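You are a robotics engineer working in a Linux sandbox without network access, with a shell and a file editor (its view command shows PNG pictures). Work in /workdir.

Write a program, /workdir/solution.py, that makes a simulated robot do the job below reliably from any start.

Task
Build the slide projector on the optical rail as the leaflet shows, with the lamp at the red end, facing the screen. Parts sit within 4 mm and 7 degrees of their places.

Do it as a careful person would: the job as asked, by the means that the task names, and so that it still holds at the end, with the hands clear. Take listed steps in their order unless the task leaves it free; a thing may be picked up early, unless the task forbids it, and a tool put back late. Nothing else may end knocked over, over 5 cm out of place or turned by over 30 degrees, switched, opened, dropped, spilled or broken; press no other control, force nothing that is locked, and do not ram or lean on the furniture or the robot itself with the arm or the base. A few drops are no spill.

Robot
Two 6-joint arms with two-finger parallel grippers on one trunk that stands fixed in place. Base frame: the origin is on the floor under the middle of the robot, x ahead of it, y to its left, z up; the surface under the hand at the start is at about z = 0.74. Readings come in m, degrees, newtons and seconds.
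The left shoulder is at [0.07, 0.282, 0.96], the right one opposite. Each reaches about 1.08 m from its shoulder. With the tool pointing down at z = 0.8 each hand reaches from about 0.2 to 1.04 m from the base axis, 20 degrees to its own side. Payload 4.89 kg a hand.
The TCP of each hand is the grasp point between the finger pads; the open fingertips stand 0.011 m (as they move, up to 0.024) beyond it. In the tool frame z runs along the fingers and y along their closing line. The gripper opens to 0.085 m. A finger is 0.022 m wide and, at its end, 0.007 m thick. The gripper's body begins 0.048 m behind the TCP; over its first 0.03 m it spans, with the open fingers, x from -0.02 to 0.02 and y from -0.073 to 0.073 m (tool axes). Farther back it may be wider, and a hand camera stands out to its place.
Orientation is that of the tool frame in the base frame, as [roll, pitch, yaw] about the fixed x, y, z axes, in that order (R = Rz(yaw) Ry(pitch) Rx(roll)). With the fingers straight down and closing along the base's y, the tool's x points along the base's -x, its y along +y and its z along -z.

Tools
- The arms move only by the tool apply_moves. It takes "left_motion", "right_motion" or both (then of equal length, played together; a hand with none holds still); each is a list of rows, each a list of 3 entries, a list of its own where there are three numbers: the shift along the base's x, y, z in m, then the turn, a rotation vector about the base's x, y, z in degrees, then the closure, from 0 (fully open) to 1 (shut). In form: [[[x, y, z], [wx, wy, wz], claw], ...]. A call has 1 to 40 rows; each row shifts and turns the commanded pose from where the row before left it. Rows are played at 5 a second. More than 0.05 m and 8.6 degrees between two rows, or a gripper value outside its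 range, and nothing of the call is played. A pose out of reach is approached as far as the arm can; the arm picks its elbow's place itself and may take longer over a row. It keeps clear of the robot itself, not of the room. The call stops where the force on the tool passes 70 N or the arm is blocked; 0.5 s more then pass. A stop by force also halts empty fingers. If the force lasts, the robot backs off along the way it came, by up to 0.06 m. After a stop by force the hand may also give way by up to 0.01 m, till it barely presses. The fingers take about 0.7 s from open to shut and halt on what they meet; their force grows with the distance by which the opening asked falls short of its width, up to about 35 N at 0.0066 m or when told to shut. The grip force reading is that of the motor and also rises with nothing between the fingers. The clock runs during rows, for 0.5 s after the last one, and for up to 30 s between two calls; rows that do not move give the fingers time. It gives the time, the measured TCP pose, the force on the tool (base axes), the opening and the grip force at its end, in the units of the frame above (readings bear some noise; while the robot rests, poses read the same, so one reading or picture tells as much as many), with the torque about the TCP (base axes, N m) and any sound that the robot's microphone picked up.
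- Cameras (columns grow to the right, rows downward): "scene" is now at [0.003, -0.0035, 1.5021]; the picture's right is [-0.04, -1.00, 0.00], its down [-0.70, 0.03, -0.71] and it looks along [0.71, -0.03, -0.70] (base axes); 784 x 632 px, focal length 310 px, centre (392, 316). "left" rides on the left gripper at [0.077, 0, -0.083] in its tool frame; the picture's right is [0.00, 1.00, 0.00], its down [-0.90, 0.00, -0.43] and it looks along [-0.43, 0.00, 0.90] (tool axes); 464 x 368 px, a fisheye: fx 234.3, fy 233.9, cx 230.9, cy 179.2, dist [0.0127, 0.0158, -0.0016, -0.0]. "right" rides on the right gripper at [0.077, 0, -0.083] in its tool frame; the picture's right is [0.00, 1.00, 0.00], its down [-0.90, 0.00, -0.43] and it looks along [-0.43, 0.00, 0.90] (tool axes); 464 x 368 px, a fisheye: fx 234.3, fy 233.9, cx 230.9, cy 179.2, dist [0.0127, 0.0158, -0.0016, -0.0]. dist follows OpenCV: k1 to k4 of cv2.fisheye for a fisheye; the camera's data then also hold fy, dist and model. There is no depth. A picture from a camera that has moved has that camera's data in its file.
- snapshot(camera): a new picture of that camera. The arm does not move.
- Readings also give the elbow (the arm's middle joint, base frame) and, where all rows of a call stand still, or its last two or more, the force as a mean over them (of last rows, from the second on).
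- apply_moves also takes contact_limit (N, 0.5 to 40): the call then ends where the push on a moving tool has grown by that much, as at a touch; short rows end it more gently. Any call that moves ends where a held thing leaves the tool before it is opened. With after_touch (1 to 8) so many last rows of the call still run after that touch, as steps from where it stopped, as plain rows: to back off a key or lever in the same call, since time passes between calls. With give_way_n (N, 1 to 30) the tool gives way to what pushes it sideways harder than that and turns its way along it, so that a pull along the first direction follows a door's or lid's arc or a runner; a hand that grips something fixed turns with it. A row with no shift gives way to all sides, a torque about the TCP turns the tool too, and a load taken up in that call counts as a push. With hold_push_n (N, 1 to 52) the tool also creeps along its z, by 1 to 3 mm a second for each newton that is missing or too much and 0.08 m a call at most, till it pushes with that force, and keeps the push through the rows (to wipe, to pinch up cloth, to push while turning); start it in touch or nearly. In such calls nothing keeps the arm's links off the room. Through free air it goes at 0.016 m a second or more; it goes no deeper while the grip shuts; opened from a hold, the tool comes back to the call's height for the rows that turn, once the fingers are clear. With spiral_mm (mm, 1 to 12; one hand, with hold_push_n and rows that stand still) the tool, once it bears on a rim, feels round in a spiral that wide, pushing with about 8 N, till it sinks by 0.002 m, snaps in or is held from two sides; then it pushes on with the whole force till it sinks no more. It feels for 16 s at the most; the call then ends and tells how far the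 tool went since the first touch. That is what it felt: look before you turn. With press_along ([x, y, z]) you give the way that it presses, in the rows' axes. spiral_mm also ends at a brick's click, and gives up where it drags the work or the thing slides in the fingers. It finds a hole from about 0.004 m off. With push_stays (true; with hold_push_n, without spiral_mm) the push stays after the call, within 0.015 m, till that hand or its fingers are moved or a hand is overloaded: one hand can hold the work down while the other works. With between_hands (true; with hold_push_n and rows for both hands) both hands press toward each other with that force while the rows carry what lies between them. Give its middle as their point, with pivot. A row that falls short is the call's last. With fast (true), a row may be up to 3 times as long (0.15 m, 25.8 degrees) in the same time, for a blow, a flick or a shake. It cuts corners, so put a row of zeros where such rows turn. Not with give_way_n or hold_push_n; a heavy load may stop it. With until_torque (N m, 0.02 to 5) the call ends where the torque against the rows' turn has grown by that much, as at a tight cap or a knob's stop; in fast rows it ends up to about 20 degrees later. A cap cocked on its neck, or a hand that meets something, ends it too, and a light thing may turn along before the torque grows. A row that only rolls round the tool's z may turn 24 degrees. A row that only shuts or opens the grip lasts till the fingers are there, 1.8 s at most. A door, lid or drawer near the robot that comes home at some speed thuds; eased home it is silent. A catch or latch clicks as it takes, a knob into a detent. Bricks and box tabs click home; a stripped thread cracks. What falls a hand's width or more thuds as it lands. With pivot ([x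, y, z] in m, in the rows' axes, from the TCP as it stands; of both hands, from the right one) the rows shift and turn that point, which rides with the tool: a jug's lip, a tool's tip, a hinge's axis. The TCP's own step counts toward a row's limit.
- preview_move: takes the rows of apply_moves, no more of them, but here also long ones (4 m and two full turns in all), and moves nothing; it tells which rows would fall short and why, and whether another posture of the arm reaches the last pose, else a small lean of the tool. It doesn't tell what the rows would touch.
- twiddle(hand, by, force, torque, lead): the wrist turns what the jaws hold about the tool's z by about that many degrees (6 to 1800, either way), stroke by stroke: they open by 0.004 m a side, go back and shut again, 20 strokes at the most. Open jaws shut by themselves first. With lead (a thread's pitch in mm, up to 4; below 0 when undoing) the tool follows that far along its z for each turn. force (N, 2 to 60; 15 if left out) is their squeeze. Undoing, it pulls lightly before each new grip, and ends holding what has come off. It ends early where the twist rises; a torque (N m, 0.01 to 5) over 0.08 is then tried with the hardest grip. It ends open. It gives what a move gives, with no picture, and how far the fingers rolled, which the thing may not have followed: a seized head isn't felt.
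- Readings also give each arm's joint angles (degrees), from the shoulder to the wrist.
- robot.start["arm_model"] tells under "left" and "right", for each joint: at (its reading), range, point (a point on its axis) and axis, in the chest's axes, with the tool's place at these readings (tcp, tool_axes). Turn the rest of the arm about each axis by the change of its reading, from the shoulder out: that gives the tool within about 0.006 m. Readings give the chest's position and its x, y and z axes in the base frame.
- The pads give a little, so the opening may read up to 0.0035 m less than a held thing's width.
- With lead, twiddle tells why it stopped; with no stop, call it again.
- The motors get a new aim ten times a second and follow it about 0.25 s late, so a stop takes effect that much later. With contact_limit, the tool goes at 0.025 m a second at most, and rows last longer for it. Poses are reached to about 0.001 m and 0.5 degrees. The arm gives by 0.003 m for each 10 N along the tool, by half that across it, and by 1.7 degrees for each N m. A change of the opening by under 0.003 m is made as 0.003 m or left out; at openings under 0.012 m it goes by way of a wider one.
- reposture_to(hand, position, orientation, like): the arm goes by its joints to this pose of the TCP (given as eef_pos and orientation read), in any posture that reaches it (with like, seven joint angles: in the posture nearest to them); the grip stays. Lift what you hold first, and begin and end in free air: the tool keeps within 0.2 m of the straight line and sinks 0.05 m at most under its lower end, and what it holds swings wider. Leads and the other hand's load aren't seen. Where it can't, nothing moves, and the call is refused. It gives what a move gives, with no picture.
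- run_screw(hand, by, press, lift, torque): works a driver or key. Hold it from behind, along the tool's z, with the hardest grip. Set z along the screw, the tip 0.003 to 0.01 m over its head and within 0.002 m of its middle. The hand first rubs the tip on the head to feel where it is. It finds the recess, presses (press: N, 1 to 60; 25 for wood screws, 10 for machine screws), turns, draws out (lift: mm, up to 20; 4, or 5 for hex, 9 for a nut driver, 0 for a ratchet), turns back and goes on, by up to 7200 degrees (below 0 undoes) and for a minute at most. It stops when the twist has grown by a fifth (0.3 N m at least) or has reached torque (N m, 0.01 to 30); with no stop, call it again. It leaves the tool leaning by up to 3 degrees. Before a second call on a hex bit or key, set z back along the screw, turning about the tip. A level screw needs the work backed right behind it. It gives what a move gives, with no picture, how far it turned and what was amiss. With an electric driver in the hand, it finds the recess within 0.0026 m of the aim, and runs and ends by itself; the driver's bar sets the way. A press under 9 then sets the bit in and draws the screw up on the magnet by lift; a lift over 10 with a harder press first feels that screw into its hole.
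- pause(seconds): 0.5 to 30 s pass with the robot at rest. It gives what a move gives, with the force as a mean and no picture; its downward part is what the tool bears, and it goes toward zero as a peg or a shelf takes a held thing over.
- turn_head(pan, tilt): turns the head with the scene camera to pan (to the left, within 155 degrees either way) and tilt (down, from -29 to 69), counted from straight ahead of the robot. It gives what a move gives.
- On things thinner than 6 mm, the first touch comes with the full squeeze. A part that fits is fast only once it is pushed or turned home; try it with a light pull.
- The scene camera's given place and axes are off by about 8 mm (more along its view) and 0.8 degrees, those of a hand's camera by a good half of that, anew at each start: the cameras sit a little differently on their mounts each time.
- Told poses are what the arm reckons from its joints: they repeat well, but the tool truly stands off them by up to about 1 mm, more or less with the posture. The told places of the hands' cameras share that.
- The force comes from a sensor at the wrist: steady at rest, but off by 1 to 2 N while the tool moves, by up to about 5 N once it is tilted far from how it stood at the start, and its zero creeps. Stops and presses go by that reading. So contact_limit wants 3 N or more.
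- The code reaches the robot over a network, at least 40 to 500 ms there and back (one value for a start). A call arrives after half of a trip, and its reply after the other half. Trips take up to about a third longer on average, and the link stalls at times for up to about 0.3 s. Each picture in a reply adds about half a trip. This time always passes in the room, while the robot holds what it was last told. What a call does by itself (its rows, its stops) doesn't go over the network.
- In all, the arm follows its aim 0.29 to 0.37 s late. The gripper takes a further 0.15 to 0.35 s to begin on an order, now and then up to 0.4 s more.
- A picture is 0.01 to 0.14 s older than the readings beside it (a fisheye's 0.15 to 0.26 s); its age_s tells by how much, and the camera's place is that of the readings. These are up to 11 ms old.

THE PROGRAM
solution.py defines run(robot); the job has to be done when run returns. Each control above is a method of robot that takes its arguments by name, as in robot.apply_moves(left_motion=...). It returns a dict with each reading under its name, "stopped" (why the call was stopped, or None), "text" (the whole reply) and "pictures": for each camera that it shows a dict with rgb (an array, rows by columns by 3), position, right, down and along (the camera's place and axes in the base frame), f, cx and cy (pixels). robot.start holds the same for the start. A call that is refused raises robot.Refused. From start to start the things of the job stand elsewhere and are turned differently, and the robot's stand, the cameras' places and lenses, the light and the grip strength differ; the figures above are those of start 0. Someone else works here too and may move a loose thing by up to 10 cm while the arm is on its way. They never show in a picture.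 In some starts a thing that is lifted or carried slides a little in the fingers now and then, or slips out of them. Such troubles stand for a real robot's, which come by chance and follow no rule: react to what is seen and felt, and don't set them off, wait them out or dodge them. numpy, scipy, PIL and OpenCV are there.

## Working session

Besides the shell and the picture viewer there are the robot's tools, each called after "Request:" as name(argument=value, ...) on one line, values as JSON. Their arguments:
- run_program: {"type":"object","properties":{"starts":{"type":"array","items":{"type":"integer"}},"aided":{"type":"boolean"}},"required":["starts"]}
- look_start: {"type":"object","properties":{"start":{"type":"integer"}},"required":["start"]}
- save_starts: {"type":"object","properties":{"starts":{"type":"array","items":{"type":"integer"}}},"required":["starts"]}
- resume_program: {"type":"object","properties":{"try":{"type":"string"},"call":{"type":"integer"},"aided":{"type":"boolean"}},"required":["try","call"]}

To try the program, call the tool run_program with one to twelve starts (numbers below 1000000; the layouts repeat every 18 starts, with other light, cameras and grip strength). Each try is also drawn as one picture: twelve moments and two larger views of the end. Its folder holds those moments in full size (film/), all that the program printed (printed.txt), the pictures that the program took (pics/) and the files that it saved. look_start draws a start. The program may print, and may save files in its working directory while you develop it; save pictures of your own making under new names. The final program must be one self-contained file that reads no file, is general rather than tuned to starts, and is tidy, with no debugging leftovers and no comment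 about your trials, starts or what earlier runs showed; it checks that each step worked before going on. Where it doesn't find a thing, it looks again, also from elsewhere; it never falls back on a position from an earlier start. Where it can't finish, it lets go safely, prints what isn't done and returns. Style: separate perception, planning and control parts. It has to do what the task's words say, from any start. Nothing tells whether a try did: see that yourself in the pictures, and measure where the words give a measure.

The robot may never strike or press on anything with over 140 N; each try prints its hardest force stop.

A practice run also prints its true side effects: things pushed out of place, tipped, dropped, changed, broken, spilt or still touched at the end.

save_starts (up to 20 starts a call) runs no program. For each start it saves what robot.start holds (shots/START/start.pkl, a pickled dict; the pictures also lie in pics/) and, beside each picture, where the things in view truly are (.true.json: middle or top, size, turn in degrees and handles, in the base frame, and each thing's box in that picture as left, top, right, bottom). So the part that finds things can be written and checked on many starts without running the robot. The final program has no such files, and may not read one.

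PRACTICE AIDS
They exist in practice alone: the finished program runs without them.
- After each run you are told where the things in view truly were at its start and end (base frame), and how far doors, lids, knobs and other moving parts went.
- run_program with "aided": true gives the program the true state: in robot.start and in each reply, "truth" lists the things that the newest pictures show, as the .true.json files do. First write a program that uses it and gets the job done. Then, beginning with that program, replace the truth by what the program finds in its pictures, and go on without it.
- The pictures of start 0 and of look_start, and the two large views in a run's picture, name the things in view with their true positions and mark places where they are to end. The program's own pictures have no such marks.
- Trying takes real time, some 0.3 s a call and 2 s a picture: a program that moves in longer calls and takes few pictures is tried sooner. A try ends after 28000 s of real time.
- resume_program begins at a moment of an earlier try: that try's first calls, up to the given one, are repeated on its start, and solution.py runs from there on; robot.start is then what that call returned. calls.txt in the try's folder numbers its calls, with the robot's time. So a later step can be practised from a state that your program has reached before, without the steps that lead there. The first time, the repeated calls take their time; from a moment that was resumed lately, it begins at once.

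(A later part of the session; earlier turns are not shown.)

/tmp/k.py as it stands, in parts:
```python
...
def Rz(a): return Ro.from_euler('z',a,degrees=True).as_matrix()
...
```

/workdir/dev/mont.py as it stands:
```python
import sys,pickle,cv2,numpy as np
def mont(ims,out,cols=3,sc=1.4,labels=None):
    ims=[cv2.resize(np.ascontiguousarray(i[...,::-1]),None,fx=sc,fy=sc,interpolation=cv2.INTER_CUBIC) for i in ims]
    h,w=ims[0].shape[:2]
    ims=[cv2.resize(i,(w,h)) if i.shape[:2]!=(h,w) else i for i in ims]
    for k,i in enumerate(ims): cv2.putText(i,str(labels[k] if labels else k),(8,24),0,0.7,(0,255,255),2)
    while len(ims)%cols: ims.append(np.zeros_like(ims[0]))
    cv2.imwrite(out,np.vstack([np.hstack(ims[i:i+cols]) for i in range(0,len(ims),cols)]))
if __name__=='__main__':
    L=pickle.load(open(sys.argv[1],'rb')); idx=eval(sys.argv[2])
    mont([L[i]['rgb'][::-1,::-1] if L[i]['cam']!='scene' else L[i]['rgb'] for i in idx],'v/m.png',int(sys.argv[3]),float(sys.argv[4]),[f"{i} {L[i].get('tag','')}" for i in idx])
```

Request:
run_program(starts=[11], aided=true)

```text
start 11: the program ran to its end; ended at 154 s after 97 calls; force stops 0; side effects: none; picture: runs/004_start11/film.png
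truly, at the start (base frame, m): optical rail middle [0.77, 0.031, 0.766], turned -14.0 degrees; projector lamp middle [0.834, 0.296, 0.796], turned -93.0 degrees; slot holder middle [0.705, 0.306, 0.793], turned -93.0 degrees; slot holder middle [0.84, 0.398, 0.793], turned -93.0 degrees; projection screen middle [0.71, 0.406, 0.807], turned -93.0 degrees; colour filter middle [0.732, -0.294, 0.776], turned -89.0 degrees; arrow slide middle [0.733, -0.359, 0.776], turned -89.0 degrees; mounted lens middle [0.732, -0.229, 0.776], turned -89.0 degrees; optics post tray middle [0.777, 0.352, 0.753], turned -93.0 degrees; optics mount tray middle [0.772, -0.293, 0.751], turned -89.0 degrees
truly, at the end (base frame, m): optical rail middle [0.77, 0.031, 0.766], turned -14.0 degrees; projector lamp middle [0.834, 0.296, 0.796], turned -93.0 degrees; slot holder middle [0.705, 0.306, 0.793], turned -93.0 degrees; slot holder middle [0.84, 0.398, 0.793], turned -93.0 degrees; projection screen middle [0.71, 0.406, 0.807], turned -93.0 degrees; colour filter middle [0.732, -0.294, 0.776], turned -89.0 degrees; arrow slide middle [0.733, -0.359, 0.776], turned -89.0 degrees; mounted lens middle [0.732, -0.229, 0.776], turned -89.0 degrees; optics mount tray middle [0.772, -0.293, 0.751], turned -89.0 degrees
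: [0.356, 0.3101, 1.244]
left hand out of reach, approached as far as the arm can: row 11 (row 11: joint 6 at its end (1 is at the shoulder); short by 0.0 m and 6.0 degrees)
right_eef_pos: [0.5502, -0.3498, 1.05]
right_orientation: [179.9, 0.1, 179.9]
right_force: [0.1, 0.6, -0.3]
right_ft_torque: [-0.09, 0.02, -0.01]
right_op
off [-0.0052 -0.0227 -0.0002] time: 20.1
left_eef_pos: [0.7703, 0.0303, 0.9166]
left_orientation: [179.6, -0.2, -24.0]
left_force: [-0.5, -0.2, -0.1]
left_ft_torque: [0.03, -0.06, 0.01]
left_opening: 0.0851
left_gripper_force: 0.0
left_joint angles: [19.1, 48.0, 0.0, 54.7, 102.8, 89.6, 175.1]
left_elbow: [0.356, 0.3101, 1.244]
left hand out of reach, approached as far as the arm can: row 1 (row 1: joint 6 at its end (1 is at the shoulder); short by 0.001 m and 8.0 degrees)
right_eef_pos: [0.5503, -0.3498, 1.05]
right_orientation: [179.9, 0.1, 179.9]
right_force: [0.4, 0.7, -0.5]
right_ft_torque: [-0.1, 0.06, 0.0]
right_ope
off [-0.0105 -0.0473  0.0066] time: 22.3
left_eef_pos: [0.7713, 0.0312, 0.9166]
left_orientation: [179.4, 0.3, -23.5]
left_force: [0.1, -0.4, -0.1]
left_ft_torque: [0.06, 0.02, 0.0]
left_opening: 0.0851
left_gripper_force: 0.1
left_joint angles: [19.0, 48.3, 0.0, 54.0, 102.0, 89.4, 175.4]
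left_elbow: [0.3578, 0.3099, 1.2432]
left hand out of reach, approached as far as the arm can: row 1 (row 1: joint 6 at its end (1 is at the shoulder); short by 0.002 m and 7.0 degrees)
right_eef_pos: [0.5503, -0.3498, 1.05]
right_orientation: [179.9, 0.1, 179.9]
right_force: [0.2, 0.6, -0.4]
right_ft_torque: [-0.09, 0.04, 0.0]
right_open
off [-0.0104 -0.045   0.0602] time: 23.3
left_eef_pos: [0.7714, 0.0335, 0.9164]
left_orientation: [178.7, 0.5, -23.5]
left_force: [0.1, -0.6, -0.2]
left_ft_torque: [0.09, 0.01, 0.0]
left_opening: 0.0851
left_gripper_force: 0.0
left_joint angles: [18.6, 48.2, 0.0, 54.0, 101.7, 88.8, 175.1]
left_elbow: [0.3581, 0.3119, 1.243]
left hand out of reach, approached as far as the arm can: row 1 (row 1: joint 6 at its end (1 is at the shoulder); short by 0.004 m and 8.0 degrees)
right_eef_pos: [0.5503, -0.3498, 1.05]
right_orientation: [179.9, 0.1, 179.9]
right_force: [0.3, 0.6, -0.4]
right_ft_torque: [-0.09, 0.04, 0.01]
right_open
{'name': 'optics leaflet', 'centre': [1.095, 0.014, 0.873], 'size': [0.42, 0.193, 0.265], 'yaw': -91.0, 'tilt': 0, 'foot_top_z': [0.74, 1.005]}
skip leaf -0.00451886233333354
skip leaf -0.001994810218707843
skip leaf 0.002044694388903312
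0.0851
0.0851
0.0504
0.0
0.0
0.0
0.0504
```

```bash
cd /workdir; python3 -c "
import pickle
L=pickle.load(open('runs/004_start11/log.pkl','rb'));print([(i,d['tag']) for i,d in enumerate(L)])"; python3 dev/mont.py runs/004_start11/log.pkl "[4,5,6,11,12,14,15,16,17]" 3 1.4; cp v/m.png v/m1.png;  python3 dev/mont.py runs/004_start11/log.pkl "[9,21,23,24,25,28]" 3 1.4
```

```text
[(0, 'rail'), (1, 'rail'), (2, 'rail'), (3, 'rail'), (4, 'sock'), (5, 'sock'), (6, 'sock'), (7, 'sock'), (8, 'far'), (9, 'far'), (10, 'top'), (11, 'htop'), (12, 'ltop'), (13, 'l'), (14, 'lfront'), (15, 'hfront'), (16, 'hside'), (17, 'scr'), (18, 'scr'), (19, 'far'), (20, 'leaf'), (21, 'far'), (22, 'g'), (23, 'g'), (24, 'g'), (25, 'g'), (26, 'g'), (27, 'g'), (28, 'g'), (29, 'g')]
```

View /workdir/v/m1.png

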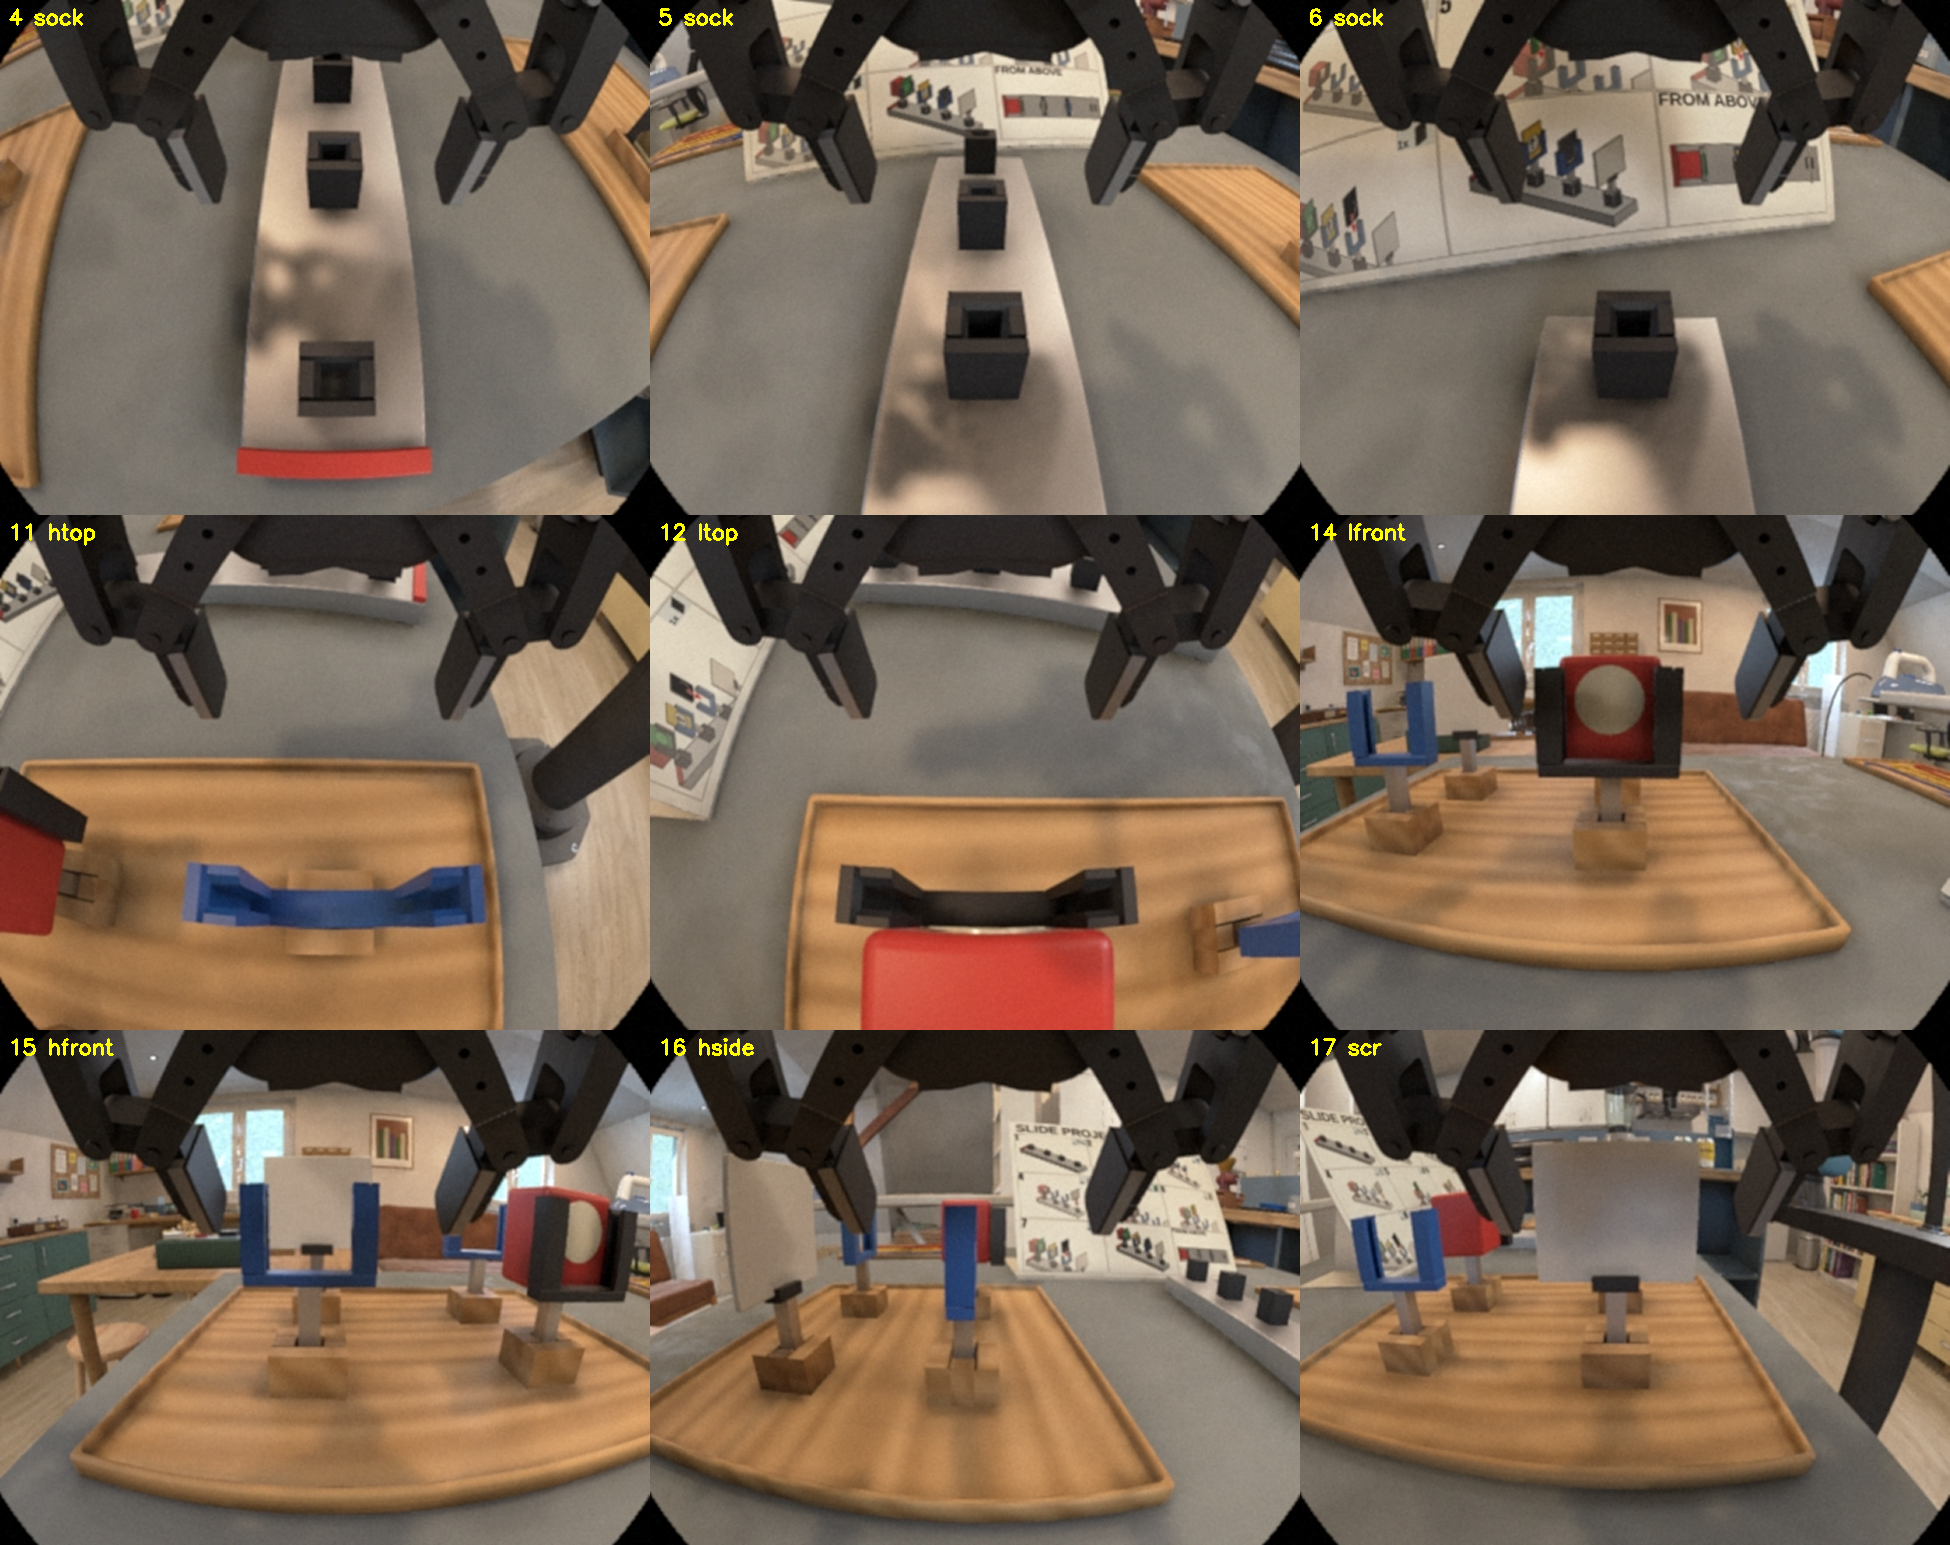

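View /workdir/v/m.png

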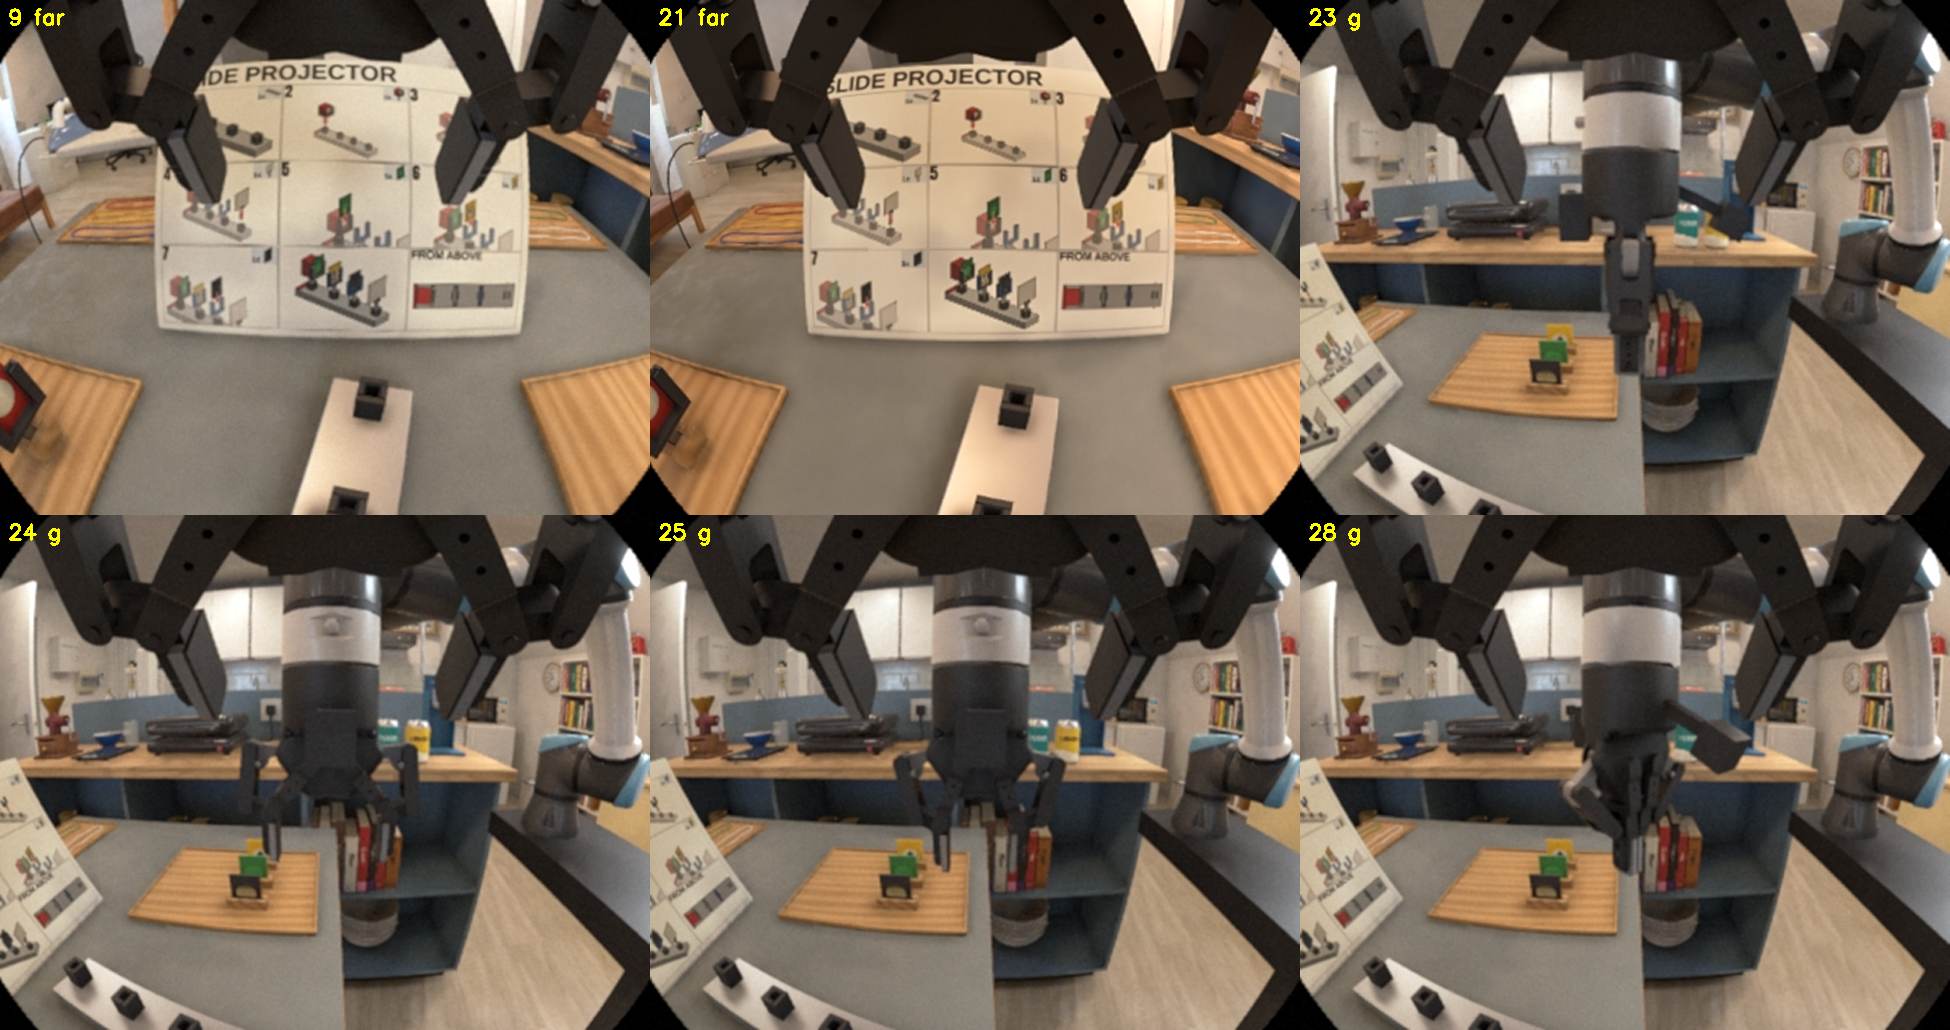

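```bash
cd /workdir; cat > dev/ortho.py <<'E'
import sys; sys.path.insert(0,'/workdir/dev')
from base import *
def proj(c,P):
    X=(P-c['position'])@np.array([c['right'],c['down'],c['along']]).T
    r=np.hypot(X[...,0],X[...,1]); th=np.arctan2(r,X[...,2])
    if 'dist' in c:
        k=c['dist']; d=th*(1+k[0]*th**2+k[1]*th**4+k[2]*th**6+k[3]*th**8)/r
    else: d=1/X[...,2]
    return np.stack([c['f']*d*X[...,0]+c['cx'],c.get('fy',c['f'])*d*X[...,1]+c['cy']],-1)
def ortho(c,o,a,b,ra,rb,ppm,grid=10,gamma=1.0,proj=proj):
    u=np.arange(ra[0],ra[1],1/ppm); v=np.arange(rb[1],rb[0],-1/ppm)
    U,V=np.meshgrid(u,v); P=np.array(o)+(U[...,None]*a+V[...,None]*b)/1000
    m=proj(c,P).astype(np.float32)
    im=cv2.remap(c['rgb'],m[...,0],m[...,1],cv2.INTER_CUBIC)[...,::-1]
    im=np.ascontiguousarray((255*(im/255.)**gamma).astype(np.uint8)); g=im.copy()
    if grid:
        for x in range(int(np.ceil(ra[0]/grid))*grid,ra[1],grid):
            X=int((x-ra[0])*ppm); cv2.line(g,(X,0),(X,9999),(0,255,0),1)
        for y in range(int(np.ceil(rb[0]/grid))*grid,rb[1],grid):
            Y=int((rb[1]-y)*ppm); cv2.line(g,(0,Y),(9999,Y),(0,255,0),1)
        im=cv2.addWeighted(im,.75,g,.25,0)
        for x in range(int(np.ceil(ra[0]/grid))*grid,ra[1],grid): cv2.putText(im,str(x),(int((x-ra[0])*ppm)-8,10),0,0.35,(0,255,255))
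        for y in range(int(np.ceil(rb[0]/grid))*grid,rb[1],grid): cv2.putText(im,str(y),(0,int((rb[1]-y)*ppm)+4),0,0.35,(0,255,255))
    return im
def hs(ims):
    h=max(i.shape[0] for i in ims); return np.hstack([np.pad(i,((0,h-i.shape[0]),(0,4),(0,0))) for i in ims])
def vs(ims):
    w=max(i.shape[1] for i in ims); return np.vstack([np.pad(i,((0,4),(0,w-i.shape[1]),(0,0))) for i in ims])
X,Y,Z=np.eye(3)
E
cat > /tmp/o.py <<'E'
import sys; sys.path.insert(0,'/workdir/dev')
from ortho import *
L=pickle.load(open('runs/004_start11/log.pkl','rb'))
up=np.array([.5,0,.866])
a=ortho(L[20],[1.09,0.014,0.873],-Y,up,(-70,210),(-140,50),3.2,0)
b=ortho(L[6],[1.09,0.014,0.873],-Y,up,(-200,70),(-150,10),3.2,0,0.7)
o=[0.6,-0.05,0.95]
g=[ortho(L[23],o,-X,Z,(-80,120),(-40,200),2.2,20,0.6),ortho(L[24],o,-X,Z,(-90,90),(-40,200),2.2,20,0.6),ortho(L[25],o,-X,Z,(-90,90),(-40,200),2.2,20,0.6),ortho(L[26],o,-X,Z,(-90,90),(-40,200),2.2,20,0.6)]
cv2.imwrite('v/m.png',vs([hs([a,b]),hs(g)]))
E
python3 /tmp/o.py
```

```text
(no output)
```

View /workdir/v/m.png

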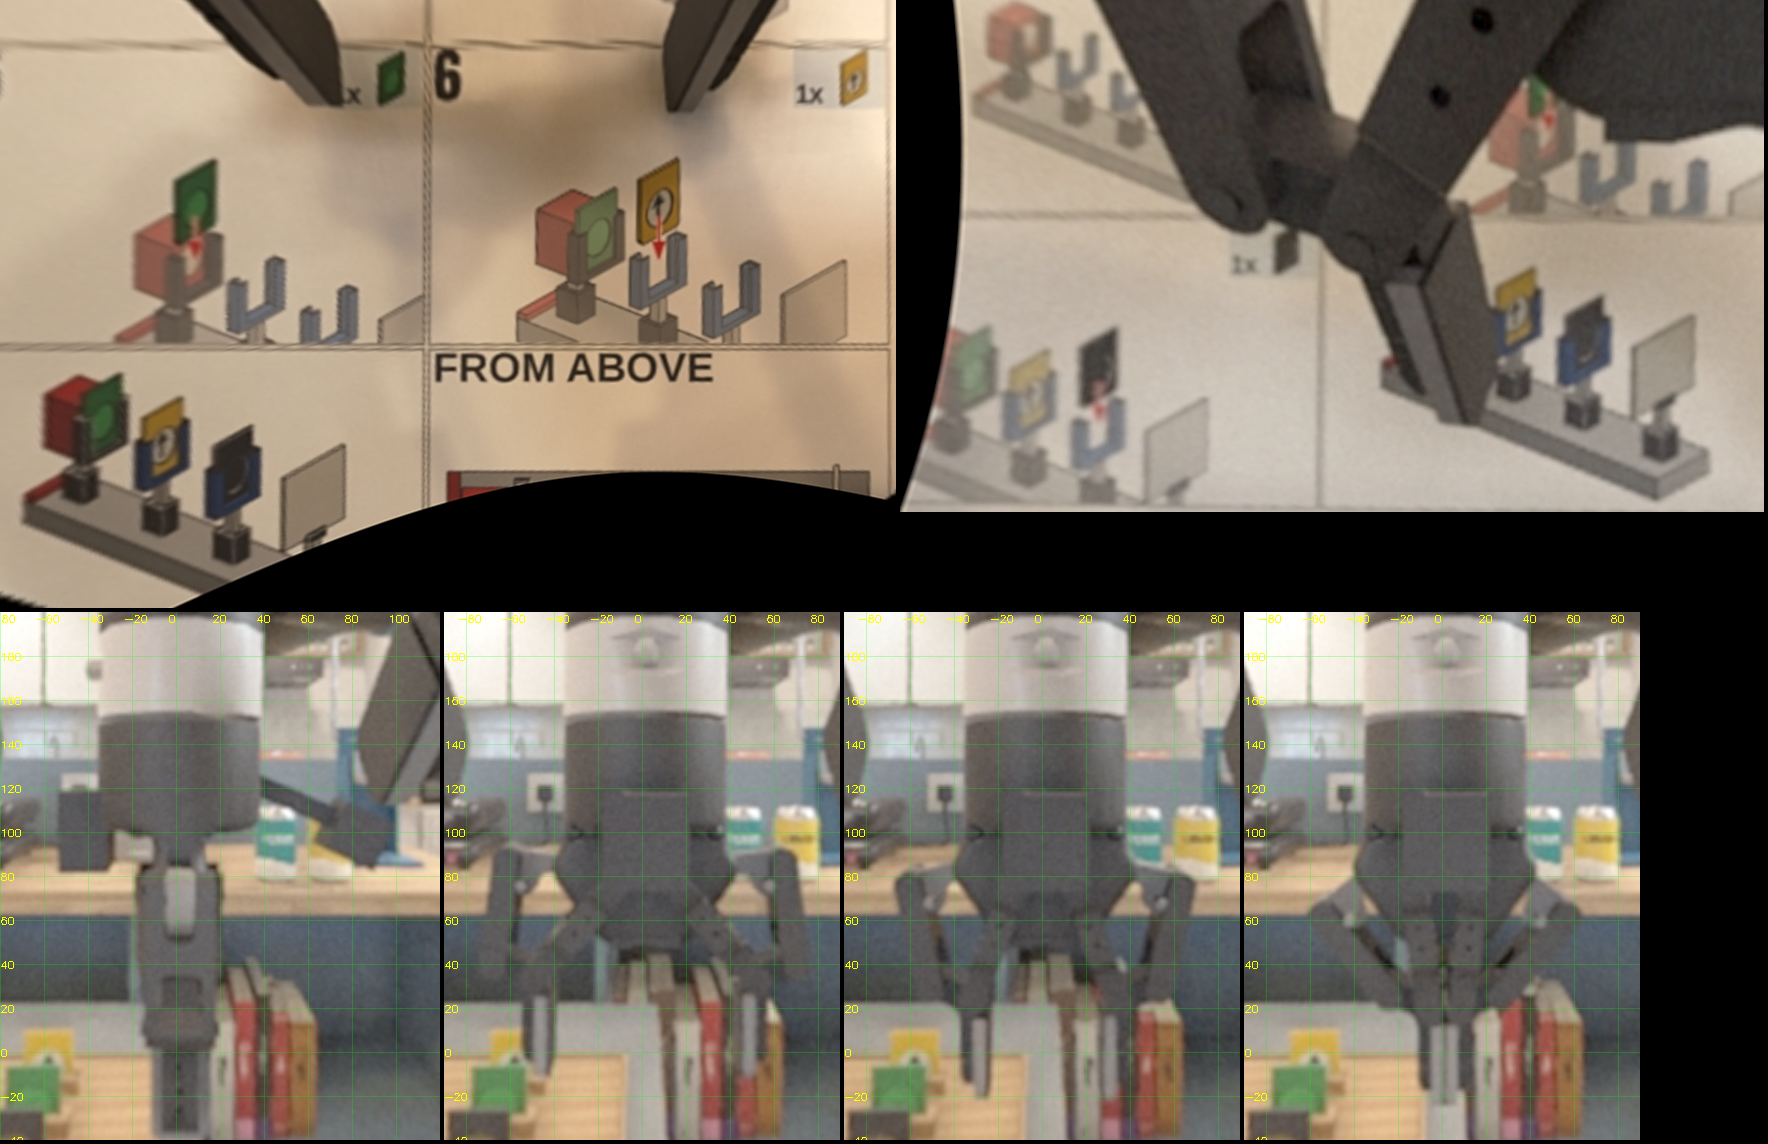

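```bash
cd /workdir; cat > /tmp/o.py <<'E'
import sys; sys.path.insert(0,'/workdir/dev')
from ortho import *
L=pickle.load(open('runs/004_start11/log.pkl','rb'))
R=Rz(-93);x,y=R[:,0],R[:,1]
H=np.array([0.705,0.306,0.745]);La=np.array([0.834,0.296,0.745]);S=np.array([.71,.406,.745])
r1=[ortho(L[15],H+x*.006,y,Z,(-45,45),(0,130),5,10,.7),ortho(L[14],La+x*.026,y,Z,(-45,45),(0,130),5,10,.6),ortho(L[17],S-x*.002,y,Z,(-50,50),(0,130),5,10,.8),ortho(L[16],H-y*.0,x,Z,(-30,30),(0,130),5,10,.8)]
c=np.array([0.77,0.031,0.792]);d=Rz(-14)[:,0];n=Rz(-14)[:,1]
r2=[ortho(L[11],H+Z*.096,y,x,(-40,40),(-20,20),8,5,.7),ortho(L[12],La+Z*.096,y,x,(-40,40),(0,40),8,5,.5),ortho(L[4],c,d,n,(-150,-110),(-20,20),8,5,.5)]
r3=[ortho(L[1],c,d,n,(-180,180),(-45,45),4.5,10,.7)]
cv2.imwrite('v/m.png',vs([hs(r1),hs(r2),hs(r3)]))
for i in (22,29): print(L[i]['last']['right_eef_pos'],L[i]['last']['right_orientation'],L[i]['position'])
E
python3 /tmp/o.py
```

```text
[0.6013, -0.0494, 0.9497] [-179.9, 0.0, -179.9] [0.6008 0.1999 1.0784]
[0.6012, -0.0497, 0.9502] [-179.9, 0.0, 90.1] [0.6008 0.1999 1.0784]
```

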